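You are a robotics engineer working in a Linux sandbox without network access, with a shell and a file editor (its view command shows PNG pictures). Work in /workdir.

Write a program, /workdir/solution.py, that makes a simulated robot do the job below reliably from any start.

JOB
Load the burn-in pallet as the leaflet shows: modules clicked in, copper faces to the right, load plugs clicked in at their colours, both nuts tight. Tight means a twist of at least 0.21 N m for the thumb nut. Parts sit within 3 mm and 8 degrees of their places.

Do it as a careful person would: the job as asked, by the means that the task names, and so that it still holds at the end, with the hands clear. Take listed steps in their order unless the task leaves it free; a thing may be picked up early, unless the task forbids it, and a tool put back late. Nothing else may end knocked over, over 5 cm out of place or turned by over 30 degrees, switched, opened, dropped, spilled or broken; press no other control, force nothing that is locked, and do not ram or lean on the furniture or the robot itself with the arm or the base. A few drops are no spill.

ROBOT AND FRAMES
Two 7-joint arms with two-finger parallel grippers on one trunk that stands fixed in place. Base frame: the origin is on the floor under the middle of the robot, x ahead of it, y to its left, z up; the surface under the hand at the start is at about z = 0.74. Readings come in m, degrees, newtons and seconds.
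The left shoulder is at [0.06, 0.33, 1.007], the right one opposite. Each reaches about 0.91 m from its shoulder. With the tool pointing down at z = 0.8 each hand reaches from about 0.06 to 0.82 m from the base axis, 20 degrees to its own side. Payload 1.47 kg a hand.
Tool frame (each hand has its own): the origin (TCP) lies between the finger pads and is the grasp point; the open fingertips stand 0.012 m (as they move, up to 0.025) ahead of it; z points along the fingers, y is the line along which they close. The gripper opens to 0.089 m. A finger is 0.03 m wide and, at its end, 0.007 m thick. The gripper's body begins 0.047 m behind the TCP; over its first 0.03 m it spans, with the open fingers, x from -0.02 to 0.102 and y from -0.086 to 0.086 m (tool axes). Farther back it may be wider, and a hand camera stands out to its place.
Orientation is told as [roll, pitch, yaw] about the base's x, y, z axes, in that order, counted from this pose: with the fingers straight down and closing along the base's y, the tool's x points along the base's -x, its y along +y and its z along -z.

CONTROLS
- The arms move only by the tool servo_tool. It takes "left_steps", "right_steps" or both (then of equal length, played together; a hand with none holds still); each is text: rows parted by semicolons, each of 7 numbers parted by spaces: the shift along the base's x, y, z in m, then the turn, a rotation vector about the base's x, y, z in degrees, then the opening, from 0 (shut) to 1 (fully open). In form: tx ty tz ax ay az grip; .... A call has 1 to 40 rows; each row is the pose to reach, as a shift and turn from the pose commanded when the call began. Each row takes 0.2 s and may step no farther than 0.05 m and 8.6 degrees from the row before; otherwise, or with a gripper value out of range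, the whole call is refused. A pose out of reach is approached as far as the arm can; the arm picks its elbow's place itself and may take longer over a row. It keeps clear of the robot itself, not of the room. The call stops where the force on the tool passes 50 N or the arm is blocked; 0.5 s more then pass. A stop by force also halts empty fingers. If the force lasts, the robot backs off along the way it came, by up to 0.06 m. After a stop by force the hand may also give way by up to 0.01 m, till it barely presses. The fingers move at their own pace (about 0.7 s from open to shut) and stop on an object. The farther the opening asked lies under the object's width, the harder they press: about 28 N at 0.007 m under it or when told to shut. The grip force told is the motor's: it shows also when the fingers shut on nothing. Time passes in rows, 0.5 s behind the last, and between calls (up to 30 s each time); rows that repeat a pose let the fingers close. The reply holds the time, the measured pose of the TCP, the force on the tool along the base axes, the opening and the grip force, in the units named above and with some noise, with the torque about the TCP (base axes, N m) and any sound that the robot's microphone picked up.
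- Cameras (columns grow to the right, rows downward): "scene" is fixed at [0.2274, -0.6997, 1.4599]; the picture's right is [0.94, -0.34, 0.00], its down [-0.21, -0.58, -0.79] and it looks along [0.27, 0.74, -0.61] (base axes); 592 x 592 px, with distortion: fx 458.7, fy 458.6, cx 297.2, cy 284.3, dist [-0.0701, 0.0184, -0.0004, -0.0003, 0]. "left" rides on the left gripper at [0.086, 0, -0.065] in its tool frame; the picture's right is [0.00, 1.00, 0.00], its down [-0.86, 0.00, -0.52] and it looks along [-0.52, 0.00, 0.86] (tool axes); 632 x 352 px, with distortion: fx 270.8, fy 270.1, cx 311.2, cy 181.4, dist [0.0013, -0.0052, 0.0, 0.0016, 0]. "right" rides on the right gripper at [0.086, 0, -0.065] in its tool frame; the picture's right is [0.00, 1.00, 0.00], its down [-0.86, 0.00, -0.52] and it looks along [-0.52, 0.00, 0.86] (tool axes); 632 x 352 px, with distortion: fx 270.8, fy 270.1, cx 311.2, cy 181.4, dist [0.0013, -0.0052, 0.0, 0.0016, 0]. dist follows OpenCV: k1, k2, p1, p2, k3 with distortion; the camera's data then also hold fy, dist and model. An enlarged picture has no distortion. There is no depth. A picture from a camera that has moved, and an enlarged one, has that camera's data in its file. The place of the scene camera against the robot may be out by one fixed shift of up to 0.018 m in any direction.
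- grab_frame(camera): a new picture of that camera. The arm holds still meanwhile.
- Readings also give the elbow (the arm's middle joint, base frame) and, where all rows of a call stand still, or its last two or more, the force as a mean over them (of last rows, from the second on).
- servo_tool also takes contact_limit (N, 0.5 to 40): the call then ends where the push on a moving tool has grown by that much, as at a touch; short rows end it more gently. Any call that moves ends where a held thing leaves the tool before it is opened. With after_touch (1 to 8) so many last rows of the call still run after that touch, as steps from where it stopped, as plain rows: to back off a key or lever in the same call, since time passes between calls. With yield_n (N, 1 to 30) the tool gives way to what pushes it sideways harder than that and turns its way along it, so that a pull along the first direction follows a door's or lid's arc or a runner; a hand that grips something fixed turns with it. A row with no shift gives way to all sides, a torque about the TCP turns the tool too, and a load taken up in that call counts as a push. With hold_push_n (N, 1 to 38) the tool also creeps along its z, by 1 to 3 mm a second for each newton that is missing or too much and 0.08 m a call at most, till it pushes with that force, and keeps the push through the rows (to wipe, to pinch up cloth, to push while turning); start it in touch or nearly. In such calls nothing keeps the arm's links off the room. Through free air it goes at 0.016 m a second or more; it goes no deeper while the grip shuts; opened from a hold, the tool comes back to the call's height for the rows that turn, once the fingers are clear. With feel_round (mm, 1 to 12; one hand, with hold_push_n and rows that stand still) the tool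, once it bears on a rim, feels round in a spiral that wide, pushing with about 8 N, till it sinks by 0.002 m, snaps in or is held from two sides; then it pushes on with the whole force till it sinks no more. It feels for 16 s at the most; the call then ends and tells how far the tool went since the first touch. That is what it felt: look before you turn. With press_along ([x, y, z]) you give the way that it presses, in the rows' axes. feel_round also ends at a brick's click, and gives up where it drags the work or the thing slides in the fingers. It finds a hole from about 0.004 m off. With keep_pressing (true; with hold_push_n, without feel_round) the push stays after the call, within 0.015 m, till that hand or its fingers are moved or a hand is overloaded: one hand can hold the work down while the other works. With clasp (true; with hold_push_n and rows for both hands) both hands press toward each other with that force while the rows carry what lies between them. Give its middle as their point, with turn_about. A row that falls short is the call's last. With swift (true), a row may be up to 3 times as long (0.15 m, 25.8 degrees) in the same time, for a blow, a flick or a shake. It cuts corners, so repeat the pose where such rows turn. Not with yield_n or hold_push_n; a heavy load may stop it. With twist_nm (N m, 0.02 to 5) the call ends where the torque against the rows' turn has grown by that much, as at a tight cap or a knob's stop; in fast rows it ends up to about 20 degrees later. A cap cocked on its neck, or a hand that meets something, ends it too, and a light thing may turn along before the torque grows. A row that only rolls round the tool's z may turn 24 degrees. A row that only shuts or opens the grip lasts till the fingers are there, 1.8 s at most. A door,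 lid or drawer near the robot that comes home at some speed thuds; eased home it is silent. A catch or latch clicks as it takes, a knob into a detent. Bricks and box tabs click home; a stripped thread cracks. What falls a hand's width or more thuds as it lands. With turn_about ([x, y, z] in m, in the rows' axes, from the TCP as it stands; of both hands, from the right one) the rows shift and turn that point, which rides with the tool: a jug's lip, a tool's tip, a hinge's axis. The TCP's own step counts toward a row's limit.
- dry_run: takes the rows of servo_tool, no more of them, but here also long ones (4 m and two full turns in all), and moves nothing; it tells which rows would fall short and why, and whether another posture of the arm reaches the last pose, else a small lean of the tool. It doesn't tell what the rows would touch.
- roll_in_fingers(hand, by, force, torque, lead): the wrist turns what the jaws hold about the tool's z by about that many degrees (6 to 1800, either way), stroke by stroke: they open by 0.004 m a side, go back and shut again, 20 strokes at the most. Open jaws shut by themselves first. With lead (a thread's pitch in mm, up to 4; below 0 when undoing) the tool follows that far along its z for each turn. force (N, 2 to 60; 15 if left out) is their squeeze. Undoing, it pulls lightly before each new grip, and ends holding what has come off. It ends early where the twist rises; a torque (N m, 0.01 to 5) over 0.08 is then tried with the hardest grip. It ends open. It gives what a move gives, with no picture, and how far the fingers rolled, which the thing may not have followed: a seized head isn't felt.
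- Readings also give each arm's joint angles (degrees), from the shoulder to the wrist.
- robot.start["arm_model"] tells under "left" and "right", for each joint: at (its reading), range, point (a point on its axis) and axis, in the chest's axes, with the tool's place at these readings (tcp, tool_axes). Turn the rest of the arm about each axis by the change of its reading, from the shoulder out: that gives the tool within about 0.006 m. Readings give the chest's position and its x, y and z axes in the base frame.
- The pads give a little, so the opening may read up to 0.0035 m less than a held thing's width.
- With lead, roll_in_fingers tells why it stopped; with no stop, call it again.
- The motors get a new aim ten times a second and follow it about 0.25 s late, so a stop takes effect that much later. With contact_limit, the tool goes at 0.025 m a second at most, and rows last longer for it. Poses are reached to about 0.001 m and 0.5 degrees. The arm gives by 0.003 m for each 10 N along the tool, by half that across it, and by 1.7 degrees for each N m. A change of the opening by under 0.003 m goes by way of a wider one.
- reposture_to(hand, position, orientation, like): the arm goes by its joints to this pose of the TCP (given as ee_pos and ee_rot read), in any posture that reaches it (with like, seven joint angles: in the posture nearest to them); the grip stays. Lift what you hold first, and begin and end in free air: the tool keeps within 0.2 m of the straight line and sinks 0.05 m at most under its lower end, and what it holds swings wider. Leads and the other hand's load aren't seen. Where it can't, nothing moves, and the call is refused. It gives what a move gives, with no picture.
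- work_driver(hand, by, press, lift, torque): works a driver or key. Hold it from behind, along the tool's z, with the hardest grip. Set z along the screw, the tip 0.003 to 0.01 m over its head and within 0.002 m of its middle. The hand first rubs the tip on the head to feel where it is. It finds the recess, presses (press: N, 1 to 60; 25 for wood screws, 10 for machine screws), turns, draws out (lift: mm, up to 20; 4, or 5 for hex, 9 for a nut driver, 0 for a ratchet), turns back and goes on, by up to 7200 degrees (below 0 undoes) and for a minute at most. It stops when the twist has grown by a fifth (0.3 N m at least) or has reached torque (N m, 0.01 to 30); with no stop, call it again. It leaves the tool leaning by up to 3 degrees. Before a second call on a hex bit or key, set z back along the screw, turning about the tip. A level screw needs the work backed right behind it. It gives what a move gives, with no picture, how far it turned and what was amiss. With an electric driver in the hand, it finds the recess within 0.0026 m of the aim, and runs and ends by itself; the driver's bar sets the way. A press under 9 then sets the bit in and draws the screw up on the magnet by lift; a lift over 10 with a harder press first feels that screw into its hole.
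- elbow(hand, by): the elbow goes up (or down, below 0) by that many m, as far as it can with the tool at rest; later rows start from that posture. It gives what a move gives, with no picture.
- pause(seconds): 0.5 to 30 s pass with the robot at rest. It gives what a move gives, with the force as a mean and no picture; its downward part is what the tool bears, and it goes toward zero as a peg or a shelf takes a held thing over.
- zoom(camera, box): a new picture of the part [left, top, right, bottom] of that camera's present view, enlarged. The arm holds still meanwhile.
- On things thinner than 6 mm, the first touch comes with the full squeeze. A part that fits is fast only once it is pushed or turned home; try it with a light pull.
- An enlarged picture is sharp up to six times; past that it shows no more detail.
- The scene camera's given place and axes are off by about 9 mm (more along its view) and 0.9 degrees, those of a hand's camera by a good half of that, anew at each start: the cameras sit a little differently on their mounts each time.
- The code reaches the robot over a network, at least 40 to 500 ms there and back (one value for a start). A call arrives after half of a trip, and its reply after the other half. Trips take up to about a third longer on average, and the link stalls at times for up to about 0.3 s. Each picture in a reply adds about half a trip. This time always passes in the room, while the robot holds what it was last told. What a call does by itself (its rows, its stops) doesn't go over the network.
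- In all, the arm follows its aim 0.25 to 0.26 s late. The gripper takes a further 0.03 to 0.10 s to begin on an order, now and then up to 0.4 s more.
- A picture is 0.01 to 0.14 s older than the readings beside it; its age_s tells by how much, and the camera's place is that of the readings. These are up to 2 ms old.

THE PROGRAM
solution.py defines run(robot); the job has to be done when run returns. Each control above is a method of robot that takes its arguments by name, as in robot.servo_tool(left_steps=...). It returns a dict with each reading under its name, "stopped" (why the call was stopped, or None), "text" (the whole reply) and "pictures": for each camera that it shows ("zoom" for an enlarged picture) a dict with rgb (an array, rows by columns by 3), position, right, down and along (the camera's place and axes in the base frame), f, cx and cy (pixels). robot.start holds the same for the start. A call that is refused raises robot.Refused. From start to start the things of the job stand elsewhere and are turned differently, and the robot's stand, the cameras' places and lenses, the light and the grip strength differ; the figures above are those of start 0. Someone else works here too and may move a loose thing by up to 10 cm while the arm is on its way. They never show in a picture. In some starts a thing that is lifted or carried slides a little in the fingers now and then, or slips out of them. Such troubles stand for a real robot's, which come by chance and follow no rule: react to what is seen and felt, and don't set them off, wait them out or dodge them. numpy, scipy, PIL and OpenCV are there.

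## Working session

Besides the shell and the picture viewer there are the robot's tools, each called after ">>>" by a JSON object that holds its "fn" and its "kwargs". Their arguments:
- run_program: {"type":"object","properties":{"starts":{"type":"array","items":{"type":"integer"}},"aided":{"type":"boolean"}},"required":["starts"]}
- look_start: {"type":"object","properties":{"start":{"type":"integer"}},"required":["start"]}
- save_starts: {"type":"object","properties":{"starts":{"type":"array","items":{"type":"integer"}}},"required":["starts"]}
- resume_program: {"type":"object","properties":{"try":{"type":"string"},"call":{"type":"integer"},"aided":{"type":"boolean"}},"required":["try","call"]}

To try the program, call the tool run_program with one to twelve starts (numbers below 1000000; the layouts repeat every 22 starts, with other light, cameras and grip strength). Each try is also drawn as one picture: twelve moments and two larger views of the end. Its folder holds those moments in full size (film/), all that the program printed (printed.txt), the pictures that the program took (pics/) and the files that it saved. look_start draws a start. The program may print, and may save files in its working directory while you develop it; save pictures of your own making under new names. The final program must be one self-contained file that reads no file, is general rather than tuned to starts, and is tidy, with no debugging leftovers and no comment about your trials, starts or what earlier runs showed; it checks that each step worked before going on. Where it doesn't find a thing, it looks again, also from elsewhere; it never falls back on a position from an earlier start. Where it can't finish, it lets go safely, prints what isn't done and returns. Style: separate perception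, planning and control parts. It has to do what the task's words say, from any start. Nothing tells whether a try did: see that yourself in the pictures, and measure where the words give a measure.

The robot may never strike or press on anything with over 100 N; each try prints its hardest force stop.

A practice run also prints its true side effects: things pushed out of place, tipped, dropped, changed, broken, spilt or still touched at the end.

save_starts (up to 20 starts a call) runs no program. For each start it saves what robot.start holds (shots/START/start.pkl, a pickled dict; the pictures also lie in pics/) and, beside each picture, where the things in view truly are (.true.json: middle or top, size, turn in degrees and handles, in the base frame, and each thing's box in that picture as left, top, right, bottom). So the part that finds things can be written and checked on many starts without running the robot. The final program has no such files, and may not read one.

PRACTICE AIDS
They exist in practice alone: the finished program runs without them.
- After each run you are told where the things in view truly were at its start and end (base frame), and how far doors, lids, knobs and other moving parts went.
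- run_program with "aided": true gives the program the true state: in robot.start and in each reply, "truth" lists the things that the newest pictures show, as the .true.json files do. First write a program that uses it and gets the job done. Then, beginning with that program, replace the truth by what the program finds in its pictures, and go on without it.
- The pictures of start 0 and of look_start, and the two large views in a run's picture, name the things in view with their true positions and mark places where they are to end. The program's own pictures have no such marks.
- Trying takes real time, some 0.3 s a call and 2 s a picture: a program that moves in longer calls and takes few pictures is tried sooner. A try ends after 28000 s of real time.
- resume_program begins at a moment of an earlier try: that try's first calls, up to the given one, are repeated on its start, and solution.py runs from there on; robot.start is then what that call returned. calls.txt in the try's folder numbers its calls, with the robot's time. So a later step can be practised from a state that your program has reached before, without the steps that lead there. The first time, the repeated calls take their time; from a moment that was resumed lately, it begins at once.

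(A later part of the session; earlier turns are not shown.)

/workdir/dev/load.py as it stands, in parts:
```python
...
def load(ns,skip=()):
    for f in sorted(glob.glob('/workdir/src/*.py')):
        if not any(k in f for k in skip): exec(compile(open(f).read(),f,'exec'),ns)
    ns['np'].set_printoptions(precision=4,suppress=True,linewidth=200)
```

```bash
cd /workdir && ls keep runs && ls keep/029_start2222 && head -30 keep/029_start2222/calls.txt && cat keep/029_start2222/printed.txt
```

```text
keep:
029_start11007
029_start12109
029_start2222
029_start7701
029_start8802
029_start9903
030_start13210
030_start14311
030_start15412
030_start16515
030_start17616
030_start22005
031_start14311
031_start9903
032_start9903
033_start9903
034_start13
034_start4
034_start6
034_start8

runs:
002_start0
003_start0
004_start0
004_start3
005_start22
006_start22
007_start22
008_start22
009_start22
010_start22
011_start1
011_start2
011_start3
011_start4
011_start5
011_start6
012_start0
012_start10
012_start11
012_start12
012_start13
012_start14
012_start15
012_start16
012_start17
012_start7
012_start8
012_start9
013_start18
013_start19
014_start16
014_start4
015_start3
015_start4
016_start0
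016_start3
017_start0
017_start1
017_start2
017_start3
017_start4
017_start5
018_start0
018_start4
018_start6
018_start7
018_start8
018_start9
019_start10
019_start11
019_start12
019_start13
019_start14
019_start15
020_start0
020_start16
020_start17
020_start18
020_start19
020_start6
021_start1
021_start12
021_start2
021_start3
021_start5
021_start7
022_start11
022_start14
022_start17
022_start2
022_start3
022_start8
023_start101
023_start20
023_start202
023_start21
023_start303
023_start404
024_start1104
024_start3318
024_start4405
024_start5514
024_start6606
025_start4405
026_start4405
027_start4405
028_start12
028_start9
029_start11007
029_start12109
029_start2222
029_start7701
029_start8802
029_start9903
030_start13210
030_start14311
030_start15412
030_start16515
030_start17616
030_start22005
031_start14311
031_start9903
032_start9903
033_start9903
034_start13
034_start4
034_start6
034_start8
calls.txt
film
film.png
pics
printed.txt
solution.py
1 3.5 s reposture_to
2 7.0 s reposture_to
3 9.3 s servo_tool
4 9.5 s zoom
5 11.4 s servo_tool
6 11.6 s zoom
7 13.6 s servo_tool
8 13.8 s zoom
9 16.4 s servo_tool
10 16.6 s zoom
11 18.6 s servo_tool
12 18.8 s zoom
13 20.6 s servo_tool
14 20.9 s zoom
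15 24.1 s servo_tool
16 25.8 s reposture_to
17 28.1 s servo_tool
18 28.3 s zoom
19 30.1 s servo_tool
20 30.3 s zoom
21 32.4 s servo_tool
22 32.6 s zoom
23 35.3 s servo_tool
24 35.5 s zoom
25 37.5 s servo_tool
26 37.7 s zoom
27 39.6 s servo_tool
28 39.9 s zoom
29 43.3 s servo_tool
30 43.5 s zoom
The pallet is loaded.
```

```bash
cd /workdir && cat > /tmp/heel.py <<'EOF'
import glob, pickle, numpy as np, os
from scipy.spatial.transform import Rotation
TD=np.diag([-1.,1,-1])
SH={"left":np.array([.06,.33]),"right":np.array([.06,-.33])}
for f in sorted(glob.glob('runs/0[123]*/replies.pkl')):
    if int(f[5:8])<17: continue
    try: reps=pickle.load(open(f,'rb'))
    except Exception as e:
        print(f,e); continue
    best=(9,None,None)
    leant=0
    for i,r in enumerate(reps):
        rr=r
        if isinstance(r,(tuple,list)):
            rr=[x for x in r if isinstance(x,dict) and 'text' in x]
            if not rr: continue
            rr=rr[0]
        if 'leant' in rr.get('text',''): leant+=1
        for h in SH:
            if f'{h}_ee_pos' not in rr: continue
            R=Rotation.from_euler('xyz',rr[f'{h}_ee_rot'],degrees=True).as_matrix()@TD
            heel=np.array(rr[f'{h}_ee_pos'])-0.2468*R[:,2]
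            d=np.linalg.norm(heel[:2]-SH[h]*(1,-1))
            if d<best[0]: best=(d,h,i,heel.round(3))
    print(f[5:22],round(best[0],3),best[1:],'leant',leant)
EOF
python3 /tmp/heel.py
```

```text
Traceback (most recent call last):
  File "/tmp/heel.py", line 18, in <module>
    if 'leant' in rr.get('text',''): leant+=1
                  ^^^^^^
AttributeError: 'int' object has no attribute 'get'
```

```bash
cd /workdir && cat src/54_scout.py src/36_bench.py; cat dev/harness.py | head -150
```

```text
# =============================================================================
# Control: looking
# =============================================================================

WELL_CALIBRATED, WORTH_A_LOOK, HUNT_CAUTION = 0.6, 0.45, 0.07
LOOK_DISTANCE, LOOK_REACH, CLOSE_REACH = 0.26, 0.17, 0.04


class Scout:
    """Takes the cameras round and keeps the state of the bench true."""

    def __init__(self, mover):
        self.mover, self.variants = mover, itertools.count()

    @property
    def bench(self):
        return self.mover.bench

    def sweep(self, hand):
        arm, views = self.mover.use(hand), []
        arm.opening = 0.0
        for pose in sweep_poses(hand):
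            arm.follow(swing_path(hand, arm.target, arm.joints[6], pose) + [pose, pose])
            views.append(arm.look())
        return views

    def survey(self):
        """Find the pallet, calibrate both cameras on it, and find all else."""
        for _ in range(3):
            sweeps = {hand: self.sweep(hand) for hand in SHOULDER}
            for views in sweeps.values():
                balance_white(views)
            views = sum(sweeps.values(), [])
            pallet, close_views = self.calibrate(sweeps, guess_pallet(views, ROUGH_FLOOR))
            if pallet:
                self.mover.bench = Bench(pallet, read_labels(pallet, views + close_views))
                self.bench.map_surface(views)
                self.bench.search(views)
                self.bench.map_clutter(views)
                self.bench.map_foreign(PARTS)
                return
        raise Stuck("the pallet was not found")

    def calibrate(self, sweeps, guesses):
        """The pallet's pose and the views taken of it, once both cameras agree on it."""
        fits, views = {}, []
        for hand in reversed(sweeps):
            self.mover.use(hand).camera.shift[:] = 0.0
            close = [self.mover.look_from(pose) for pose in calibration_poses(hand, guesses[0])]
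            fits[hand], support = calibrate(guesses, close, sweeps[hand])
            if support < WELL_CALIBRATED:
                return None, []
            guesses, views = [fits[hand]], views + close
        if farthest_move(PALLET, *fits.values()) > 0.005:
            return None, []
        pallet = Pose.toward(*fits.values(), 0.5)
        for hand, fit in fits.items():
            self.mover.arms[hand].camera.shift[:] = pallet.p - fit.p
        return pallet, views

    def look_round(self, point, count=3):
        """Views of a point from several sides, by the hand that holds a load or else the nearer one."""
        mover = self.mover
        if not mover.load:
            distances = {hand: np.linalg.norm(point - SHOULDER[hand]) - 0.08 * (arm is mover.arm)
                         for hand, arm in mover.arms.items()}
            mover.use(min(distances, key=distances.get)).opening = 0.0
        point = np.array([*point[:2], self.bench.floor + 0.02])
        poses = viewpoints(mover.arm.hand, point, LOOK_DISTANCE, count, next(self.variants), *mover.surroundings())
        return [mover.look_from(pose) for pose in poses]

    def refresh(self, point, kind):
        """Look again at all that lies round a point, and hunt there for the missing parts of a kind."""
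        views = self.look_round(point)
        if not self.bench.follow_pallet(views):
            self.find_pallet()
        self.bench.update(views, point[:2] - LOOK_REACH, point[:2] + LOOK_REACH)
        for colour in self.bench.lacking(kind):
            for guess in best_guesses(self.bench.hunt(kind, colour, views, point, LOOK_REACH), WORTH_A_LOOK)[:2]:
                if self.follow_up(guess, views):
                    break

    def follow_up(self, guess, views):
        """Look at a guess from more sides, and take the part in if it is there; True if it is."""
        views = self.look_round(guess.middle) + self.bench.views_of(guess.middle, views, 2)
        found = best_guesses(self.bench.hunt(guess.kind, guess.colour, views, guess.middle, CLOSE_REACH), guess.kind.sure + HUNT_CAUTION)
        if found:
            self.bench.take_in(found[0], views)
        return bool(found)

    def find_pallet(self):
        for _ in range(2):
            if self.bench.find_pallet(self.look_round(self.bench.pallet.middle)):
                return
        raise Stuck("the pallet was not found again")

    def searches(self, kind, colour):
        """Search for a part step by step: all over the bench, at the best guesses, and wherever something may hide it."""
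        views = sum((self.sweep(hand) for hand in SHOULDER), [])
        yield self.bench.update(views, *AREA)
        for guess in best_guesses(self.bench.hunt_everywhere(kind, colour, views), DOUBTFUL)[:5]:
            yield self.follow_up(guess, views)
        halves = [self.bench.pallet.pose(side * 0.085 * X_AXIS) for side in SIDES]
        for spot in halves + self.bench.unknown_spots(LOOK_REACH * 0.7):
            yield self.refresh(spot, kind)

    def find(self, kind, colour):
        """Search until one more part of a kind and colour is known; the second time with less caution."""
        lacking = self.bench.lacking(kind).count(colour)
        for _ in range(2):
            if any(self.bench.lacking(kind).count(colour) < lacking for _ in self.searches(kind, colour)):
                return
            self.bench.misses.clear()
            self.bench.map_foreign([kind])
        raise Stuck(f"the missing {Thing(kind, Pose(), colour)} was not found")

    def sight(self, thing, views):
        """Refit a thing to views; one that they do not show has to be found anew."""
        if not self.bench.confirm(thing, views, shift=0.008, degrees=8.0):
            self.bench.give_up(thing)
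            raise Mishap(f"the {thing} is not where it was", thing.middle)

    def sees(self, thing):
        """Whether a thing shows where it is believed to be, from here or else from other sides."""
        return self.bench.shows(thing, [self.mover.arm.look()]) or self.bench.shows(thing, self.look_round(thing.middle))
# =============================================================================
# Perception: the state of the bench
# =============================================================================

ROUGH_FLOOR = 0.74
CHART, FINE_CHART = Chart(*AREA, 0.002), Chart(*AREA, 0.001)
CLUTTER_LEVELS = np.arange(0.0, 0.081, 0.01)
LEAFLET_SLOPE, LEAFLET_TOP, LEAFLET_SKEW = 1.74, 0.27, 0.035
DOUBTFUL, PALLET_IN_PLACE = 0.35, 0.5
FLAT_BONUS, FOREIGN_PENALTY, MISS_PENALTY = 0.12, 0.18, 0.04


class Bench:
    """Where the known things are, and how high everything else stands above the bench."""

    def __init__(self, pallet, sockets):
        self.floor, self.sockets = pallet.p[2], sockets
        self.pallet = Thing(PALLET, pallet)
        self.things = [self.pallet]
        self.surface, self.foreign = np.zeros(CHART.shape, bool), {}
        self.leaflets, self.clutter = np.zeros((2, *CHART.shape), np.float32)
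        self.failed_reaches, self.misses = [], []

    def of_kind(self, kind):
        return [thing for thing in self.things if thing.kind is kind]

    def loose(self, kind, colour=""):
        return [thing for thing in self.of_kind(kind) if thing.holder is not self.pallet and thing.colour == colour]

    def seated(self, *kinds):
        return [thing for thing in self.things if thing.kind in kinds and thing.holder is self.pallet]

    def empty_seats(self, kind):
        taken = [self.pallet.pose.inverse()(thing.middle)[0] / MM for thing in self.seated(kind)]
        return [x for x in FITTINGS[kind].xs if all(abs(x - other) > 10 for other in taken)]

    def lacking(self, kind):
        """One entry for each thing of a kind that is not known: its colour, if it has one."""
        if kind is PLUG:
            return [colour for colour in COLOURS if all(thing.colour != colour for thing in self.things)]
        return [""] * (PARTS.get(kind, 1) - len(self.of_kind(kind)))

    def has_room_for(self, thing, rivals):
        return thing.colour in self.lacking(thing.kind) and not any(map(thing.overlaps, rivals))

    def is_on_pallet(self, thing):
        return (np.abs(self.pallet.pose.inverse()(thing.corners)[:, :2]) / MM < PALLET.high[:2]).all(axis=1).any()

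    def is_in_seat(self, thing):
        kind, fitting, pose = thing.kind, FITTINGS[thing.kind], self.pallet.pose.inverse() * thing.pose
        offsets = [pose(kind.middle) - fitting.seat(x)(kind.middle) for x in self.empty_seats(kind)]
        near = any(np.hypot(x, y) < 0.003 and -0.003 - fitting.thread * MM < z < 0.0025 for x, y, z in offsets)
        return near and min(twin.gap(Pose())[1] for twin in kind.twin_poses(pose)) < 9

    def put(self, thing, pose):
        """Note a thing's new pose, and that of all it holds."""
        for held in self.things:
            if held.holder is thing:
                held.pose = pose * thing.pose.inverse() * held.pose
        thing.pose = pose

    def forget(self, thing):
        self.things = [other for other in self.things if thing not in (other, other.holder)]

    def give_up(self, thing):
        """Forget a part that did not lie as believed, and trust the same sight less from now on."""
        self.forget(thing)
        self.misses.append(thing)

    @cached_property
    def leaflet_covers(self):
        """Steps of boxes that lie inside the leaflets."""
        boxes = []
        for level in np.arange(0.02, LEAFLET_TOP, 0.02):
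            for row, column, rows, columns, _ in cv2.connectedComponentsWithStats(np.uint8(self.leaflets.T >= level))[2][1:]:
                low, high = CHART.places([(row, column), (row + rows, column + columns)])
                boxes.append(((low[0] + LEAFLET_SKEW / 2, low[1], self.floor), (*high, self.floor + level)))
        return [(Pose(), np.array(boxes))]

    def covers(self, thing):
        """What may hide a thing from a camera."""
        near = [other for other in self.things if other is not thing
                and np.linalg.norm(other.middle - thing.middle) < 0.06 + other.kind.shape.radius + thing.kind.shape.radius]
        return [(other.pose, other.kind.shape.solids) for other in near] + self.leaflet_covers

    def views_of(self, point, views, count=4):
        return views_of(point, views, count, self.leaflet_covers)

    def likeness(self, thing, views):
        """How well the edges and colours in the views bear a thing out."""
        shape, covers = thing.kind.shape, self.covers(thing)
        match = edge_support(shape, thing.pose, views, covers) * tone_support(shape, thing.pose, views, covers, thing.colour)
        return match * min(0.5 + 0.25 * len(views_of(thing.middle, views, 2)), 1.0)

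    def relief(self, margin, without=(), clutter=True):
        """The height above the bench of whatever stands at each cell of the fine chart, grown by a margin."""
        pieces = [thing.pose(piece) for thing in self.things if thing not in without for piece in thing.kind.pieces]
        heights = np.zeros(FINE_CHART.shape, np.float32)
        for corners in sorted(pieces, key=lambda corners: corners[:, 2].max()):
            FINE_CHART.draw(heights, corners, corners[:, 2].max() - self.floor + margin, margin)
        rest = cv2.dilate(np.maximum(self.leaflets, self.clutter * clutter), disc(margin / CHART.cell))
        return np.maximum(heights, cv2.resize(rest + margin * (rest > 0), FINE_CHART.shape[::-1]))

    def free_spots(self, without):
        """For each cell of the chart, how far the bare bench reaches around it."""
        bare = self.surface & (self.relief(0.0, without)[::2, ::2] == 0)
        return cv2.distanceTransform(np.uint8(bare), cv2.DIST_L2, 5) * CHART.cell

    def map_surface(self, views):
        """Find how far the bench reaches, and the leaflets that lean on it."""
        bare = np.any([CHART.marked(view, has_tone(view.hsv, "bench") & view.clear, self.floor) for view in views], axis=0)
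        rows, columns = (np.flatnonzero(bare.sum(axis=axis) * CHART.cell > 0.25) for axis in (1, 0))
        self.surface[rows[0]:rows[-1], columns[0]:columns[-1]] = True
        white = sum(np.int32(CHART.marked(view, has_tone(view.hsv, "white") & view.clear, self.floor)) for view in views)
        seen = sum(np.int32(CHART.marked(view, view.clear, self.floor)) for view in views)
        paper = np.uint8((2 * white >= seen) & (seen > 0) & self.surface & ~bare & (self.relief(0.0)[::2, ::2] == 0))
        for outline in cv2.findContours(cv2.morphologyEx(paper, cv2.MORPH_OPEN, disc(1)), cv2.RETR_EXTERNAL, 1)[0]:
            if min(cv2.minAreaRect(outline)[1]) * CHART.cell > 0.04 and outline[:, 0, 1].max() > rows[-1] - 10:
                card = cv2.fillConvexPoly(np.zeros(CHART.shape, np.uint8), cv2.convexHull(outline), 1)
                card[outline[:, 0, 1].min() + int(LEAFLET_SKEW / CHART.cell):] = 0
                behind_foot = np.cumsum(np.maximum.accumulate(card, axis=0), axis=0, dtype=np.float32) * CHART.cell
                self.leaflets = np.maximum(self.leaflets, np.minimum(LEAFLET_SLOPE * behind_foot, LEAFLET_TOP))

    def unexplained(self, view, relief):
        """The pixels of a view that show neither the bare bench nor anything in a relief."""
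        pixels = np.dstack(np.meshgrid(*(np.arange(2, count, 4) for count in view.size)))
        known = ~CHART.lookup(self.surface, view.lift(pixels, self.floor))
        for height in np.arange(0.002, min(LEAFLET_TOP, view.pose.p[2] - self.floor), 0.006):
            known |= FINE_CHART.lookup(relief, view.lift(pixels, self.floor + height)) > height
        known = cv2.resize(np.uint8(known), tuple(view.size), interpolation=cv2.INTER_NEAREST) > 0
        return view.clear & ~known & ~has_tone(view.hsv, "bench")

    def map_clutter(self, views):
        """Carve out the things that belong to no known kind, where the views show the bench."""
        relief = self.relief(0.005, clutter=False)
        masks = [(view, has_tone(view.hsv, "bench") & view.clear, self.unexplained(view, relief)) for view in views]
        standing = np.any([CHART.marked(view, odd, self.floor) for view, _, odd in masks], axis=0)
        heights = np.zeros(CHART.shape, np.float32)
        for level in CLUTTER_LEVELS:
            standing &= ~np.any([CHART.marked(view, bare, self.floor + level) for view, bare, _ in masks], axis=0)
            standing = cv2.morphologyEx(np.uint8(standing), cv2.MORPH_OPEN, disc(1)) > 0
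            heights[standing] = level + CLUTTER_LEVELS[1]
        seen = sum(np.int32(CHART.marked(view, view.clear, self.floor)) for view in views)
        self.clutter = np.where(seen >= 2, heights, np.maximum(heights, self.clutter))

    def map_foreign(self, kinds):
        """Note where parts are unlikely to turn up: off the bench, on a leaflet or, unless one is missing now, among the clutter."""
        outside = ~ndimage.binary_erosion(self.surface, iterations=5) | (self.leaflets > 0)
        cluttered = cv2.dilate(self.clutter, disc(0.04 / CHART.cell)) > 0
        self.foreign.update({kind: outside if self.lacking(kind) else outside | cluttered for kind in kinds})
< truncated lines 276-309 >
... do not show it."""
        before = self.pallet.pose
        self.put(self.pallet, min(guess_pallet(views, self.floor), key=lambda pose: pose.gap(before)[1]))
        if not self.confirm(self.pallet, views, 0.016, 4.0):
            self.put(self.pallet, before)
            return False
        return True

    def update(self, views, low, high):
        """Bring a part of the bench up to date, as far as things lie as usual."""
        for thing in list(self.things):
            near = self.views_of(thing.middle, views)
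            inside = ((thing.middle[:2] > low) & (thing.middle[:2] < high)).all()
            if inside and len(near) > 1 and self.pallet not in (thing, thing.holder) and not self.confirm(thing, near):
                self.forget(thing)
        self.search(views, low, high, caution=0.15)
        self.map_clutter(views)

    def search(self, views, low=AREA[0], high=AREA[1], caution=0.0):
        """Look for the missing things that lie as usual in a part of the bench."""
        chart = Chart(np.maximum(low, AREA[0]), np.minimum(high, AREA[1]), CHART.cell)
        points = chart.points()
        allowed = CHART.lookup(self.surface, points) & (FINE_CHART.lookup(self.relief(0.0, clutter=False), points) == 0)
        found = [(match, Thing(kind, pose)) for kind in (RACK, *PARTS) if self.lacking(kind) for pose, match
                 in detect(kind, views, chart, self.floor, allowed, len(self.lacking(kind)), self.leaflet_covers)]
        self.add(found, views, caution)
        self.add(self.racked_plugs(views), views, caution)

    def racked_plugs(self, views):
        for rack, y in grid(self.of_kind(RACK), RACK_Y):
            plug = Thing(PLUG, rack.pose * Pose(np.array([0, y, RACK_TOP]) * MM), holder=rack)
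            plug.pose, match = settle_on_edges(PLUG, plug.pose, self.views_of(plug.middle, views), self.covers(plug), shift=0.002)
            yield match, plug

    def add(self, found, views, caution):
        """Take in the likeliest of the things found, as far as they are missing and leave each other room."""
        for _, thing in sorted(found, key=lambda entry: -entry[0]):
            near = self.views_of(thing.middle, views)
            thing.pose = right_way_round(thing.kind, thing.pose, near, self.covers(thing))
            if thing.kind is PLUG:
                thing.colour = plug_colour(thing.pose, near, self.covers(thing))
            rivals = [other for other in self.things if other is not thing.holder]
            if self.has_room_for(thing, rivals) and self.likeness(thing, near) > thing.kind.sure + caution:
                self.things.append(thing)

    def misses_near(self, thing):
        """How often a part has been given up at about the place of a thing; one with another side up counts half."""
        near = [miss for miss in self.misses if np.linalg.norm(thing.middle - miss.middle) < SAME_PLACE]
        return sum(1.0 if dot(miss.pose.R[2], thing.pose.R[2]) > 0.9 else 0.5 for miss in near)

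    def merit(self, guess, views):
        """The likeness of a guess, less what speaks against its place."""
        is_foreign = CHART.lookup(self.foreign[guess.kind], guess.middle)
        return self.likeness(guess, views) - FOREIGN_PENALTY * is_foreign - MISS_PENALTY * self.misses_near(guess)

    def hunt(self, kind, colour, views, point, reach):
        """Guesses at a missing part near a point, however it lies, each with its merit."""
        reliefs = cv2.erode(self.relief(0.0, clutter=False), disc(3)), self.relief(0.004)
        poses = Hunt(kind, colour, views, *reliefs, self.floor).likely_poses(Chart(point - reach, point + reach, 0.004))
        seats = [self.pallet.pose * FITTINGS[kind].seat(x) for x in self.empty_seats(kind)]
        poses += [seat.raised(level * MM) for seat in seats if np.abs(seat.p - point)[:2].max() < reach
                  for level in np.arange(-FITTINGS[kind].thread, 11, 4)]
        tilted = [Thing(kind, fit_freely(kind, pose, views, self.covers(Thing(kind, pose))), colour) for pose in poses]
        flat = [Thing(kind, settle_on_edges(kind, pose, views, self.covers(thing), 0.003, 4.0)[0], colour)
                for thing in tilted if (pose := kind.laid_flat(thing.pose, self.floor))]
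        return [(self.merit(thing, views) + FLAT_BONUS * (thing in flat), thing)
                for thing in tilted + flat if self.has_room_for(thing, self.of_kind(kind))]

    def hunt_everywhere(self, kind, colour, views, reach=0.1):
        """Guesses at a missing part from all over the bench, each with its merit."""
        tiles = Chart(*AREA, 2 * reach).points().reshape(-1, 2) + reach
        tiles = [np.array([*tile, self.floor]) for tile in tiles if CHART.lookup(self.surface, tile + corners_of((-reach,) * 2, (reach,) * 2)).any()]
        return [guess for tile in tiles if len(self.views_of(tile, views)) > 1
                for guess in self.hunt(kind, colour, self.views_of(tile, views), tile, reach)]

    def take_in(self, thing, views):
        """Note a part that a hunt has found. One that lies in a seat counts as loaded, unless it has to lock there."""
        thing.pose = thing.kind.usual_twin(thing.pose)
        if not FITTINGS[thing.kind].locks and self.is_in_seat(thing):
            thing.holder = self.pallet
        self.things.append(thing)
        self.map_clutter(views)
def tilt_of(R): return np.degrees(np.arccos(np.clip(-R[2, 2], -1, 1)))


# ---- development harness (not part of the final program) ----
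import os as _os, pickle as _pickle, time as _time, traceback as _tb, functools as _ft
np.set_printoptions(precision=1, suppress=True, linewidth=220)
_KINDS = {k.name: k for k in (PALLET, RACK, *PARTS)}


def _f(v):
    if isinstance(v, Pose): return 'P(%s y%.1f t%.1f)' % (' '.join('%.1f' % x for x in v.p * 1e3), split_rotation(v.R)[1] if v.R[2, 2] < 0 else v.yaw, min(tilt_of(v.R), 180 - tilt_of(v.R)))
    if isinstance(v, Thing): return '%s@%s' % (v, _f(v.pose))
    if isinstance(v, Stop): return 'Stop(%s o%.0f%s)' % (_f(v.tool), v.opening * 1e3, ' out %s' % (v.way_out * 1e3) if v.way_out[:2].any() else '')
    if isinstance(v, Carry): return 'Carry(%s %s w%.0f c%.1f %s %s)' % (v.use, v.hand, v.width * 1e3, v.cost, _f(v.pick), _f(v.place))
    if isinstance(v, Kind): return v.name
    if isinstance(v, (float, np.floating)): return '%.3f' % v
    if isinstance(v, np.ndarray): return str(v * 1e3) if v.size < 5 else 'arr'
    if isinstance(v, (list, tuple)): return '[%s]' % ' '.join(map(_f, v)) if len(v) < 4 else '[%d]' % len(v)
    if isinstance(v, (str, int, bool, np.bool_, np.integer)) or v is None: return str(v)
    return '.'


def _d(a, b, about=np.zeros(3)):
    return 'd%s r%s' % ((b(about) - a(about)) * 1e3, rotation_vector(b.R @ a.R.T))


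class _Spy:
    def __init__(s, robot):
        s.r, s.start, s.Refused, s.n, s.t = robot, robot.start, robot.Refused, 0, 0
        s.f, s.rec, s.truth, s.job, s.t0 = open('log.txt', 'w'), open('replies.pkl', 'wb'), [], None, _time.time()

    torque = False
    def log(s, *a): print(*a, file=s.f, flush=True)

    def __getattr__(s, name):
        def call(**kw):
            s.n += 1
            try: r = getattr(s.r, name)(**kw)
            except s.Refused as e:
                s.log('  #%d %s REFUSED %s' % (s.n, name, e)); raise
            _pickle.dump((s.n, name, kw, {k: v for k, v in r.items() if k not in ('pictures', 'arm_model')}), s.rec); s.rec.flush()
            if r.get('truth'): s.truth = r['truth']
            h = kw.get('hand') or kw.get('camera') or ('left' if 'left_steps' in kw else 'right')
            if name == 'zoom': s.log('  #%d zoom %s' % (s.n, h[0]), r.get('heard') or ''); return r
            s.t = r['time_s']
            if s.torque: s.log('  = torque', r[h + '_ft_torque'], r['stopped'])
            rows = kw.get(h + '_steps', '').count(';') + 1
            opts = ' '.join('%s=%s' % (k[:7], v) for k, v in kw.items() if k in ('contact_limit', 'hold_push_n', 'feel_round', 'by', 'twist_nm'))
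            more = [l[:150] for l in r['text'].split('\n') if not l.startswith(('left_', 'right_', 'chest', 'time_s', 'left joints', 'right joints', 'stops so far', 'truth'))]
            more = [l.replace('the force on the tool changed by as much as was asked; the commanded pose now lies on the row\'s line, as far along as the tool got', 'TOUCH')[:130] for l in more]
            s.log('  #%d %.0fs %s %s n%d %s' % (s.n, s.t, name[:5], h[0], rows, opts), np.array(r[h + '_ee_pos']) * 1e3, r[h + '_ee_rot'], 'F', np.array(r.get(h + '_mean force') or r[h + '_force']), 'w%.1f' % (r[h + '_gripper_width'] * 1e3), 'q', np.int32(r[h + '_joint angles']) if name[:5] == 'repos' or rows > 12 else '', more or '')
            return r
        return call


def _state(job):
    B, m = job.bench, job.mover
    return dict(floor=B.floor, sockets=B.sockets, surface=np.packbits(B.surface), leaflets=np.uint8(B.leaflets * 500), clutter=np.uint8(B.clutter * 500 + .5),
                things=[(x.kind.name, x.pose.p, x.pose.R, x.colour, x.holder and x.holder.kind.name) for x in B.things], active=m.arm and m.arm.hand,
                arms={h: dict(mount=(a.camera.mount.p, a.camera.mount.R), shift=a.camera.shift, gains=a.camera.gains, aim=(a.aim.p, a.aim.R), doubt=a.doubt, clicks=a.clicks, opening=a.opening, offsets=a.offsets) for h, a in m.arms.items()})


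def _restore(job, D):
    th, m = D['things'], job.mover
    B = m.bench = Bench(Pose(*th[0][1:3]), D['sockets']); B.floor = D['floor']
    B.surface = np.unpackbits(D['surface'])[:B.surface.size].reshape(B.surface.shape) > 0
    B.leaflets, B.clutter = np.float32(D['leaflets']) / 500, np.float32(D['clutter']) / 500
    first = _pickle.load(open('/workdir/runs/%s/state_%d.pkl' % (DEV['try'], min(int(p[6:-4]) for p in _os.listdir('/workdir/runs/' + DEV['try']) if p.startswith('state_'))), 'rb'))
    B.clutter, now = np.float32(first['clutter']) / 500, B.clutter; B.map_foreign(PARTS); B.clutter = now
    things = [Thing(_KINDS[name], Pose(p, R), c) for name, p, R, c, h in th[1:]]
    B.things += things
    for t, e in zip(things, th[1:]): t.holder = B.of_kind(_KINDS[e[4]])[0] if e[4] else None
    for h, a in m.arms.items():
        d = D['arms'][h]; a.camera.mount, a.camera.shift, a.camera.gains = Pose(*d['mount']), d['shift'], d['gains']
        a.aim, a.doubt, a.opening, a.offsets = Pose(*d['aim']), d['doubt'], d['opening'], d['offsets']; a.clicks = d.get('clicks', 0)
    m.arm = D['active'] and m.arms[D['active']]


def _trace(spy, owner, name, after=None):
    fn = owner[name] if isinstance(owner, dict) else getattr(owner, name)

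    @_ft.wraps(fn)
    def traced(*a, **kw):
        t0, args = _time.process_time(), a if isinstance(owner, dict) else a[1:]
        text = ' '.join(_f(v) for v in args)
        if after is None: spy.log('>', name, text)
        try: r = fn(*a, **kw)
        except (Mishap, Stuck) as e:
            if not hasattr(e, 'told'): e.told = 1; spy.log('!! MISHAP', e, _f(getattr(e, 'where', None)))
            raise
        if after: 
            more = after(r, *a)
            if more is not None: spy.log('  =', name, more, 'cpu%.1f' % (_time.process_time() - t0))
        return r
    owner.__setitem__(name, traced) if isinstance(owner, dict) else setattr(owner, name, traced)


def _odd_setup(job, kind, spy):
    """Practice: sets a part down gently in an unusual pose and forgets it."""
    B = job.bench; rng = DEV.setdefault('rng', np.random.default_rng(int(B.pallet.pose.p[0] * 1e7) + DEV.get('seed', 0)))
    things = B.loose(kind, next_seat(B, kind)[1])
    tag = (kind.name, len(B.empty_seats(kind)))
    if not things or kind is BAR or DEV.get('tag') == tag or kind.name not in DEV.get('kinds', kind.name): return
    DEV['tag'] = tag
    if rng.random() * 100 > DEV['odd']: return
    thing = things[rng.integers(len(things))]; planner = Planner(B, thing); start = planner.start(); relief = B.relief(0.0, without=[thing])
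    for _ in range(60):
        on_edge = rng.random() < 0.6
        rest = kind.rests[rng.integers(len(kind.rests))]
        if on_edge:
            k = rng.integers(2); local = rng.uniform(-1, 1, 3) * (170, 85, 0); local[k] = np.sign(local[k]) * ((170, 85)[k] + rng.uniform(2, 7))
            x, y, _ = B.pallet.pose(local * MM)
        else: x, y = rng.uniform(.3, .65), rng.uniform(-.35, .45)
        if not on_edge and rest is kind.rests[0]: continue
        pose = kind.resting(rest, x, y, B.floor + 0.014 * on_edge, rng.uniform(0, 360))
        if FINE_CHART.lookup(relief, pose(part_points(kind))).max() > (0.0145 if on_edge else 0) or x < .27: continue
        carry = plan_carry(start, planner.site(pose))
        if carry:
            spy.log('== ODD', _f(thing), 'edge' * on_edge, _f(pose), 'up', pose.R[2])
            job.handler.run(thing, carry, None)
            job.handler.lose(thing, 'practice pose')


_real_run = run


def run(robot):
    spy, G = _Spy(robot), globals()
    spy.n = DEV.get('call', 0) if robot.start['time_s'] > 0 else 0

    def truth_of(kind, pose):
        near = [(np.linalg.norm((pose(kind.middle) - t['centre'])[:2]), i) for i, t in enumerate(spy.truth) if kind.name in t['name']]
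        if not near or min(near)[0] > .12: return ''
        t = spy.truth[min(near)[1]]
        return 'truth-est %s yaw %s tilt %s' % ((t['centre'] - pose(kind.middle)) * 1e3, t.get('yaw'), t.get('tilt'))
    for owner, names in ((Handler, ('run', 'nudge', 'fit', 'set_down', 'slide', 'screw_on', 'secure')), (Scout, ('survey', 'refresh', 'find', 'find_pallet', 'look_round')), (Mover, ('park',))):
        for name in names: _trace(spy, owner, name)
    _trace(spy, Handler, 'free_hand', lambda r, *a: _f(r) if r else None)
    for name in ('is_fast', 'run_down', 'prove_tight', 'push_home'): _trace(spy, Handler, name, lambda r, *a: str(r))
    _trace(spy, Bench, 'hunt', lambda r, B, kind, colour, views, point, reach: '%s %s at %s reach %.2f views %d -> %s' % (colour, kind.name, _f(point), reach, len(views), ' | '.join('%.2f %s up %s %s' % (m, _f(t.middle), t.pose.R[2] * 100, truth_of(kind, t.pose)) for t in best_guesses(r, .3)[:3] for m in [m for m, u in r if u is t])))
    _trace(spy, Bench, 'take_in', lambda r, B, t, v: '%s seated %s' % (_f(t), t.holder is not None))
    def slid(r, looks, held, view): return 'n %d %s' % (len(looks.edges), 'same' if r is held else 'SLID ' + _d(view.tool * held, view.tool * r))
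    _trace(spy, G, 'pose_in_fingers', slid)
    _trace(spy, G, 'calibrate', lambda r, g, c, o: '%s mount %s' % (_f(r), _d(Pose(), c[0].camera.mount)))
    _trace(spy, Nudger, 'plan', lambda r, n: r and '%s presses %s c%.1f %s %s' % (r.hand, r.presses, r.cost, _f(r.start), _f(r.shift)) or 'None')
    _trace(spy, G, 'plan_next', lambda r, *a: _f(a[2]))
    def load_spy(r, h):
        L = h.mover.load
        return '%s %s' % (L.thing, truth_of(L.thing.kind, r.tool * L.held))
    _trace(spy, Handler, 'look_at_load', load_spy)
```

```bash
cd /workdir && cat > /tmp/heel.py <<'EOF'
import glob, pickle, numpy as np, os
from scipy.spatial.transform import Rotation
TD=np.diag([-1.,1,-1])
SH={"left":np.array([.06,.33]),"right":np.array([.06,-.33])}
def load(f):
    with open(f,'rb') as fh:
        while True:
            try: yield pickle.load(fh)
            except Exception: return
for f in sorted(glob.glob('runs/0[123]*/replies.pkl')):
    if int(f[5:8])<17: continue
    best=(9,None,None)
    leant=[]
    for i,name,kw,rr in load(f):
        for h in SH:
            if f'{h}_ee_pos' not in rr: continue
            R=Rotation.from_euler('xyz',rr[f'{h}_ee_rot'],degrees=True).as_matrix()@TD
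            heel=np.array(rr[f'{h}_ee_pos'])-0.2468*R[:,2]
            d=np.linalg.norm(heel[:2]-SH[h]*(1,-1))
            if d<best[0]: best=(d,h,i,heel.round(3).tolist())
        if 'leant' in rr.get('text',''): leant.append(i)
    print(f[5:22],round(best[0],3),best[1:],'leant',leant)
EOF
python3 /tmp/heel.py; grep -h -o "REFUSED.*" runs/0[123]*/log.txt | cut -c1-260 | sort | uniq -c
```

```text
017_start0/replie 0.293 ('right', 315, [0.335, 0.231, 0.962]) leant []
017_start1/replie 0.313 ('left', 129, [0.36, -0.242, 1.05]) leant []
017_start2/replie 0.279 ('right', 328, [0.313, 0.212, 1.126]) leant []
017_start3/replie 0.288 ('right', 275, [0.334, 0.243, 0.962]) leant []
017_start4/replie 0.413 ('right', 272, [0.141, -0.075, 1.02]) leant []
017_start5/replie 0.292 ('left', 304, [0.322, -0.201, 0.961]) leant []
018_start0/replie 0.312 ('left', 158, [0.316, -0.152, 1.069]) leant []
018_start4/replie 0.304 ('right', 333, [0.316, 0.166, 1.001]) leant []
018_start6/replie 0.304 ('right', 64, [0.352, 0.248, 1.14]) leant []
018_start7/replie 0.343 ('right', 304, [0.268, 0.057, 1.085]) leant []
018_start8/replie 0.336 ('left', 267, [0.324, -0.123, 1.074]) leant []
018_start9/replie 0.256 ('right', 109, [0.267, 0.18, 1.102]) leant []
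019_start10/repli 0.344 ('left', 305, [0.265, -0.053, 1.075]) leant []
019_start11/repli 0.158 ('right', 325, [0.19, 0.241, 1.082]) leant []
019_start12/repli 0.257 ('right', 53, [0.305, 0.253, 0.996]) leant []
019_start13/repli 0.276 ('left', 241, [0.327, -0.258, 1.049]) leant []
019_start14/repli 0.184 ('left', 146, [0.18, -0.191, 1.037]) leant [239]
019_start15/repli 0.203 ('right', 535, [0.208, 0.191, 0.955]) leant []
020_start0/replie 0.291 ('right', 351, [0.333, 0.23, 1.001]) leant []
020_start16/repli 0.345 ('right', 523, [0.359, 0.159, 1.11]) leant []
020_start17/repli 0.289 ('right', 319, [0.318, 0.2, 0.958]) leant []
020_start18/repli 0.249 ('right', 322, [0.298, 0.258, 1.002]) leant []
020_start19/repli 0.299 ('right', 292, [0.249, 0.099, 1.004]) leant []
020_start6/replie 0.304 ('right', 64, [0.353, 0.249, 1.141]) leant []
021_start1/replie 0.246 ('right', 457, [0.188, 0.12, 1.106]) leant []
021_start12/repli 0.257 ('right', 53, [0.306, 0.253, 0.996]) leant []
021_start2/replie 0.188 ('right', 302, [0.232, 0.255, 0.986]) leant []
021_start3/replie 0.239 ('right', 294, [0.286, 0.252, 1.016]) leant []
021_start5/replie 0.263 ('left', 327, [0.313, -0.257, 0.979]) leant []
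021_start7/replie 0.218 ('left', 471, [0.19, -0.155, 0.929]) leant []
022_start11/repli 0.254 ('right', 128, [0.287, 0.218, 1.116]) leant []
022_start14/repli 0.332 ('right', 141, [0.31, 0.112, 0.884]) leant []
022_start17/repli 0.272 ('right', 250, [0.306, 0.214, 1.017]) leant []
022_start2/replie 0.237 ('right', 682, [0.273, 0.227, 1.074]) leant []
022_start3/replie 0.297 ('right', 354, [0.196, 0.066, 1.074]) leant []
022_start8/replie 0.333 ('right', 587, [0.161, 0.013, 1.176]) leant []
027_start4405/rep 0.366 ('left', 55, [0.346, -0.1, 1.075]) leant []
028_start12/repli 0.257 ('right', 52, [0.305, 0.252, 0.996]) leant []
028_start9/replie 0.323 ('left', 221, [0.364, -0.221, 0.95]) leant []
031_start14311/re 0.281 ('right', 397, [0.24, 0.114, 1.0]) leant []
031_start9903/rep 0.25 ('left', 779, [0.3, -0.26, 1.086]) leant []
032_start9903/rep 0.393 ('left', 577, [0.422, -0.178, 1.075]) leant []
033_start9903/rep 0.233 ('left', 256, [0.236, -0.177, 1.075]) leant []
034_start13/repli 0.216 ('right', 314, [0.243, 0.215, 1.099]) leant [313, 314]
034_start4/replie 0.204 ('right', 361, [0.22, 0.202, 1.0]) leant []
034_start6/replie 0.279 ('right', 470, [0.337, 0.296, 1.074]) leant []
034_start8/replie 0.269 ('left', 188, [0.209, -0.106, 0.957]) leant []
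     12 REFUSED it found no way there; nothing moved
```

```bash
cd /workdir && grep -n -B6 -A6 "leant" runs/019_start14/log.txt | cut -c1-330; echo ------; grep -n -B8 -A22 "leant" runs/034_start13/log.txt | cut -c1-330; echo; grep -l leant runs/0*/printed.txt; grep -h -i "lean" runs/0*/printed.txt | head
```

```text
384-> set_down Stop(P(418.2 -269.9 782.1 y120.0 t70.0) o36)
385-  #236 683s servo l n26  [ 418.2 -269.6  924.9] [-0.5, 70.0, 119.4] F [-0.9  0.4 -1.1] w19.9 q [   4   47   60  105 -159   26  121] 
386-  #237 689s servo l n24 contact=3.0 [ 418.5 -268.5  811.4] [-0.5, 70.0, 119.4] F [-0.2 -0.3 -0.5] w19.9 q [   7   62   56  104 -174   35  124] 
387-  #238 zoom l 
388-  = pose_in_fingers n 291 same cpu0.0
389-  = look_at_load power module truth-est [0.  0.3 0.5] yaw -150.0 tilt 0 cpu0.0
390:  #239 692s servo l n18 contact=3.0 [ 418.3 -269.6  781.8] [-0.4, 70.0, 119.5] F [ 0.2  0.1 -1.3] w19.9 q [  -9  111   80  104 -175   40   70] ['the left forearm leant on something, up to 26 N', "stopped in row 12 (left hand): the force on the tool changed by as much as was asked; the commanded pose now lies on the row's lin
391-  #240 694s servo l n2  [ 418.4 -269.6  781.8] [-0.5, 70.0, 119.5] F [0.  0.  0.1] w35.9 q  
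392-  #241 696s servo l n7  [ 417.8 -269.6  823.5] [-0.5, 70.0, 119.4] F [ 0.6  0.4 -0.7] w35.9 q  
393-== ADVANCE power module call 241 t 696 real 807 cpu 111
394-  = plan_next -104 cpu0.3
395-> run power module@P(424.0 -280.0 740.0 y-150.0 t0.0) Carry(fit left w20 c2.4 Stop(P(420.8 -274.5 782.1 y120.0 t30.0) o36) Stop(P(562.1 65.6 800.1 y179.3 t30.0) o36)) -104
396-  #242 699s servo l n10  [ 420.1 -273.9  898.1] [0.3, 29.9, 120.0] F [ 0.3  0.4 -0.1] w35.9 q  
------
492-  #307 783s servo r n2  [ 504.9 -380.7  802. ] [-8.6, -39.8, 60.1] F [-0.2  0.2  1.7] w40.0 q  
493-  #308 zoom r 
494-  = squared_by_pads actual d[ 0.3  5.4 -0. ] r[-4.8  0.1  4.5] kept d[0.5 0.  0.2] r[0.  0.1 0. ] cpu0.0
495-  #309 785s servo r n5  [ 503.8 -380.5  829.8] [-9.0, -39.7, 60.3] F [0.3 0.7 0. ] w38.3 q  
496-> set_down Stop(P(373.2 350.2 770.0 y-134.9 t50.0) o54)
497-  #310 791s servo r n25  [384.5 286.4 925.3] [-16.3, 46.8, -156.9] F [ 0.4 -0.2 -1.2] w38.3 q [  79   41   -8   75  140  -25 -105] 
498-  #311 793s servo r n3  [374.2 339.6 926. ] [-2.7, 49.7, -138.6] F [ 0.6 -0.2 -1.3] w38.3 q  ['right hand out of reach, approached as far as the arm can: row 2 (row 2: the arm would meet the other arm; short by 0.011 m and 2.']
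499-  #312 795s servo r n27 contact=3.0 [375.6 339.4 913.7] [-2.7, 49.8, -138.7] F [-0.4  0.1 -0.5] w38.3 q [  82   57  -20   49  166  -32 -135] ['right hand out of reach, approached as far as the arm can: row 4 (row 4: the arm would meet the other arm; short by 0.007 m and 0.']
500:  #313 796s servo r n3  [375.5 339.5 913.7] [-2.7, 49.8, -138.7] F [ 0.2  0.2 -0.6] w38.3 q  ['the right forearm leant on something, up to 5 N']
501-!! MISHAP the way is blocked [373.2 350.2 800. ]
502-> set_down Stop(P(405.4 249.0 801.5 y-30.0 t40.1) o56)
503:  #314 797s servo r n24  [377.9 330.9 928.6] [12.8, 44.8, -121.5] F [ 0.1 -0.9 -1.2] w38.3 q [  75   67  -10   24  161  -50 -151] ['right hand out of reach, approached as far as the arm can: row 5 (row 5: the arm is stretched; short by 0.004 m and 6.0 degrees)', 'the right forearm leant on something, up to 6 N']
504-> park 
505-  #315 803s servo r n23  [ 299.4 -549.5 1061.2] [0.0, 0.0, 145.1] F [ 0.  -0.8 -1.2] w38.3 q [  64  -37  -70  105  145  -89 -146] 
506-  #316 reposture_to REFUSED it found no way there; nothing moved
507-> park 
508-  #317 809s servo r n26  [377.1  29.  929.9] [23.5, -17.8, -84.6] F [-0.2 -0.1 -0.7] w38.3 q [  22   53   70   90  106  -94 -175] ['right hand out of reach, approached as far as the arm can: row 24 (row 24: joint 6, 7 at its end (1 is at the shoulder); short by ']
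509-  #318 810s servo r n3  [376.6  29.1 930. ] [23.5, -17.9, -84.6] F [ 0.1 -0.1 -0.6] w38.3 q  
510-!! MISHAP the way is blocked [405.4 249.  831.5]
511-> set_down Stop(P(322.0 -66.0 801.5 y-90.0 t40.1) o56)
512-  #319 812s servo r n9  [370.1  20.8 930.1] [21.8, -19.1, -85.5] F [ 0.   0.5 -0.3] w38.3 q  ['right hand out of reach, approached as far as the arm can: row 3 (row 3: joint 6, 7 at its end (1 is at the shoulder); short by 0.']
513-> park 
514-  #320 817s servo r n24  [ 300.6 -550.3 1060.1] [0.1, -0.3, 145.0] F [-0.5 -0.5 -0.9] w38.3 q [-112   43  111  106  140  -92 -140] 
515-  #321 reposture_to REFUSED it found no way there; nothing moved
516-> park 
517-  #322 822s servo r n24  [ 320.3 -106.3  931.4] [7.7, -35.8, -103.2] F [-0.2 -0.4 -0.3] w38.3 q [  21   39   49   98  141  -94 -175] ['right hand out of reach, approached as far as the arm can: row 22 (row 22: joint 6, 7 at its end (1 is at the shoulder); short by ']
518-  #323 823s servo r n3  [ 320.3 -106.4  931.3] [7.7, -35.8, -103.2] F [ 0.2  0.1 -0.9] w38.3 q  
519-!! MISHAP the way is blocked [322.  -66.  831.5]
520-> set_down Stop(P(322.0 -66.0 801.5 y-90.0 t40.1) o56)
521-  #324 825s servo r n6  [ 319.8 -105.1  930. ] [7.7, -35.8, -102.7] F [ 1.   0.3 -0.1] w38.3 q  ['right hand out of reach, approached as far as the arm can: row 3 (row 3: joint 6, 7 at its end (1 is at the shoulder); short by 0.']
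522-> park 
523-  #325 830s servo r n22  [ 300.3 -549.5 1060.8] [0.0, 0.0, 145.0] F [ 0.   0.5 -1. ] w38.3 q [  49  -10  -82  102  169  -79 -175] 
524-  #326 reposture_to REFUSED it found no way there; nothing moved
525-> park 
```

```bash
cd /workdir && for f in $(grep -l REFUSED runs/0[123]*/log.txt); do echo "== $f"; grep -B2 -A4 REFUSED $f | cut -c1-230; done | head -130
```

```text
== runs/018_start4/log.txt
> park 
  #373 978s servo l n15  [ 298.4  547.6 1058.7] [-0.3, 0.2, -145.2] F [ 0.2 -0.2 -0.3] w21.5 q [-113   42  112  107  140  -91 -140] 
  #374 reposture_to REFUSED it found no way there; nothing moved
> park 
  #375 983s servo l n21  [521.7 116.9 966.1] [4.1, 5.9, 123.9] F [-0.3  0.1 -0.7] w21.5 q [ -12   66   93   69  114  -94 -175] ['left hand out of reach, approached as far as the arm can: row 16 (row 16: joint 6, 7 at its end (1 is
  #376 984s servo l n3  [521.6 117.  966. ] [4.0, 5.9, 124.0] F [-0.2 -0.1 -0. ] w21.5 q  
!! MISHAP the way is blocked [606.3 -42.8 930.2]
== runs/018_start6/log.txt
> park 
  #217 691s servo l n17  [ 302.1  548.8 1058.4] [0.2, -0.2, -144.9] F [-0.1 -0.3 -0.2] w0.0 q [-115   35  107  105  146  -87 -147] 
  #218 reposture_to REFUSED it found no way there; nothing moved
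> park 
  #219 695s servo l n15  [378.1  92.5 890.1] [0.0, 54.9, -179.5] F [-0.3 -0.7 -0.7] w0.0 q [-88 -12 162 153  86 -49 -18] 
  #220 zoom l 
  = hunt  power module at [479.2  94.  756.2] reach 0.04 views 5 -> 0.89 power module@P(499.0 94.6 764.0 y-178.9 t68.3) truth-est [ 0.6 -0.1  0.7] yaw 1.0 tilt 112 cpu15.2
--
> park 
  #424 1594s servo l n15  [ 297.7  550.4 1059.1] [-0.1, 0.0, -145.3] F [ 0.  -0.9  0.1] w0.0 q [  32   34 -108  105 -147  -86  133] 
  #425 reposture_to REFUSED it found no way there; nothing moved
> park 
  #426 1597s servo l n16  [381.  233.5 965.7] [-3.3, 27.1, -136.4] F [ 0.6 -0.8  1. ] w0.0 q [  86   95 -128  130 -113  -94  175] ['left hand out of reach, approached as far as the arm can: row 11 (row 11: joint 6, 7 at its end (1
  #427 1598s servo l n3  [381.1 234.  965.8] [-3.2, 26.9, -136.4] F [ 0.   0.1 -0.1] w0.0 q  
!! MISHAP the way is blocked [431.7  35.9 907.2]
== runs/022_start2/log.txt
> park 
  #613 1870s servo l n22  [ 299.7  550.6 1061.4] [-0.3, 0.3, -145.1] F [ 0.6  0.4 -1. ] w29.2 q [  53    5 -100  102 -175  -78  166] 
  #614 reposture_to REFUSED it found no way there; nothing moved
> park 
  #615 1876s servo l n26  [487.3  48.9 905.8] [0.1, -30.2, 63.0] F [0.8 0.4 0.2] w29.2 q [  68   63  -60   56 -159  -81   89] 
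  #616 1880s servo l n18 contact=3.0 [487.   47.  822.4] [0.1, -30.2, 63.1] F [ 0.6 -0.9 -0.7] w29.2 q [  70   70  -58   60 -155  -73   91] 
  #617 zoom l 
== runs/022_start3/log.txt
> park 
  #300 977s servo l n16  [ 300.4  550.9 1061. ] [-0.1, -0.1, -144.5] F [-0.4  0.  -0.6] w0.0 q [-110   46  113  106  137  -94 -137] 
  #301 reposture_to REFUSED it found no way there; nothing moved
> park 
  #302 981s servo l n21  [429.8 487.2 989.8] [12.8, 8.3, 159.9] F [0.7 0.2 0.4] w0.0 q [ -79   69  107   96  126  -94 -175] ['left hand out of reach, approached as far as the arm can: row 12 (row 12: joint 6, 7 at its end (1 is at
  #303 982s servo l n3  [429.8 487.1 989.8] [12.8, 8.2, 160.0] F [-0.2 -0.3 -0.1] w0.0 q  
!! MISHAP the way is blocked [558.9 424.6 918.4]
== runs/027_start4405/log.txt
> park 
  #81 366s servo r n17  [ 299.7 -550.1 1061. ] [-0.1, 0.2, 144.7] F [ 0.5 -0.5 -0.1] w0.0 q [-113   41  111  106  141  -91 -141] 
  #82 reposture_to REFUSED it found no way there; nothing moved
> park 
  #83 370s servo r n17  [556.  -70.3 933.6] [0.9, 28.1, 126.3] F [0.2 0.3 0.9] w0.0 q [ 34  67  29  24 125 -95 -81] ['right hand out of reach, approached as far as the arm can: row 15 (row 15: joint 6 at its end (1 is at the shoul
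  #84 371s servo r n3  [555.9 -70.4 933.5] [0.9, 28.1, 126.2] F [ 0.2 -0.1  0. ] w0.0 q  
!! MISHAP the way is blocked [584.  -19.5 918.2]
== runs/032_start9903/log.txt
> park 
  #416 1021s servo l n17  [ 299.9  549.8 1060.6] [0.0, 0.2, -145.1] F [ 0.6 -0.7  0.8] w0.1 q [-113   41  111  106  141  -91 -142] 
  #417 reposture_to REFUSED it found no way there; nothing moved
> park 
  #418 1024s servo l n25  [442.8 426.5 979.8] [19.6, 8.7, 153.2] F [ 0.1 -0.1 -0.4] w0.1 q [ -71   72  107   95  129  -94 -175] ['left hand out of reach, approached as far as the arm can: row 13 (row 13: joint 6, 7 at its end (1 i
  #419 1025s servo l n3  [442.1 426.8 979.8] [19.5, 8.7, 153.3] F [-0.   0.   0.1] w0.1 q  
!! MISHAP the way is blocked [593.7 301.7 897.6]
--
> park 
  #540 1337s servo r n14  [ 300.2 -549.8 1060. ] [0.0, 0.1, 145.0] F [0.1 0.3 0.3] w0.0 q [  30   39 -110  105 -143  -89  129] 
  #541 reposture_to REFUSED it found no way there; nothing moved
> park 
  #542 1341s servo r n14  [ 419. -681.  889.] [-0.3, 55.1, 173.2] F [-0.1 -0.5  0.2] w0.0 q [-25  35 -50 129 -74 -71  37] 
  #543 1342s servo r n2 contact=3.0 [ 419.2 -681.6  885.9] [-0.3, 55.1, 173.1] F [ 0.2 -1.3 -0.2] w0.0 q  
  #544 zoom r 
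== runs/034_start13/log.txt
> park 
  #148 344s servo l n18  [ 319.4  491.  1027.3] [8.7, 4.1, -156.6] F [-0.1 -0.1 -0.3] w0.1 q [-175    7  139  113 -175  -70  166] ['left hand out of reach, approached as far as the arm can: row 15 (row 15: joint 1, 5 at its end (1
  #149 reposture_to REFUSED it found no way there; nothing moved
> park 
  #150 346s servo l n24  [ 322.1  481.1 1023.2] [8.4, 6.8, -167.0] F [ 0.5  0.  -0.4] w0.1 q [-172    9  139  115 -175  -68  157] ['left hand out of reach, approached as far as the arm can: row 4 (row 4: joint 1, 5 at its end (1 i
  #151 347s servo l n3  [ 322.1  481.2 1023.2] [8.4, 6.8, -166.9] F [ 0.   0.1 -0.1] w0.1 q  
!! MISHAP the way is blocked [370.3 136.8 884.2]
--
> park 
  #315 803s servo r n23  [ 299.4 -549.5 1061.2] [0.0, 0.0, 145.1] F [ 0.  -0.8 -1.2] w38.3 q [  64  -37  -70  105  145  -89 -146] 
  #316 reposture_to REFUSED it found no way there; nothing moved
> park 
  #317 809s servo r n26  [377.1  29.  929.9] [23.5, -17.8, -84.6] F [-0.2 -0.1 -0.7] w38.3 q [  22   53   70   90  106  -94 -175] ['right hand out of reach, approached as far as the arm can: row 24 (row 24: joint 6, 7 at its end (
  #318 810s servo r n3  [376.6  29.1 930. ] [23.5, -17.9, -84.6] F [ 0.1 -0.1 -0.6] w38.3 q  
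!! MISHAP the way is blocked [405.4 249.  831.5]
--
> park 
  #320 817s servo r n24  [ 300.6 -550.3 1060.1] [0.1, -0.3, 145.0] F [-0.5 -0.5 -0.9] w38.3 q [-112   43  111  106  140  -92 -140] 
  #321 reposture_to REFUSED it found no way there; nothing moved
> park 
  #322 822s servo r n24  [ 320.3 -106.3  931.4] [7.7, -35.8, -103.2] F [-0.2 -0.4 -0.3] w38.3 q [  21   39   49   98  141  -94 -175] ['right hand out of reach, approached as far as the arm can: row 22 (row 22: joint 6, 7 at its en
  #323 823s servo r n3  [ 320.3 -106.4  931.3] [7.7, -35.8, -103.2] F [ 0.2  0.1 -0.9] w38.3 q  
!! MISHAP the way is blocked [322.  -66.  831.5]
--
> park 
  #325 830s servo r n22  [ 300.3 -549.5 1060.8] [0.0, 0.0, 145.0] F [ 0.   0.5 -1. ] w38.3 q [  49  -10  -82  102  169  -79 -175] 
  #326 reposture_to REFUSED it found no way there; nothing moved
> park 
  #327 835s servo r n24  [ 319.4 -105.2  930.3] [8.1, -36.1, -103.2] F [ 0.4  0.5 -1.2] w38.3 q [  21   39   49   98  140  -94 -175] ['right hand out of reach, approached as far as the arm can: row 22 (row 22: joint 6, 7 at its en
  #328 836s servo r n3  [ 319.3 -105.6  930.4] [8.1, -36.1, -103.2] F [-0.1 -0.3 -0.7] w38.3 q  
!! MISHAP the way is blocked [322.  -66.  831.5]
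```

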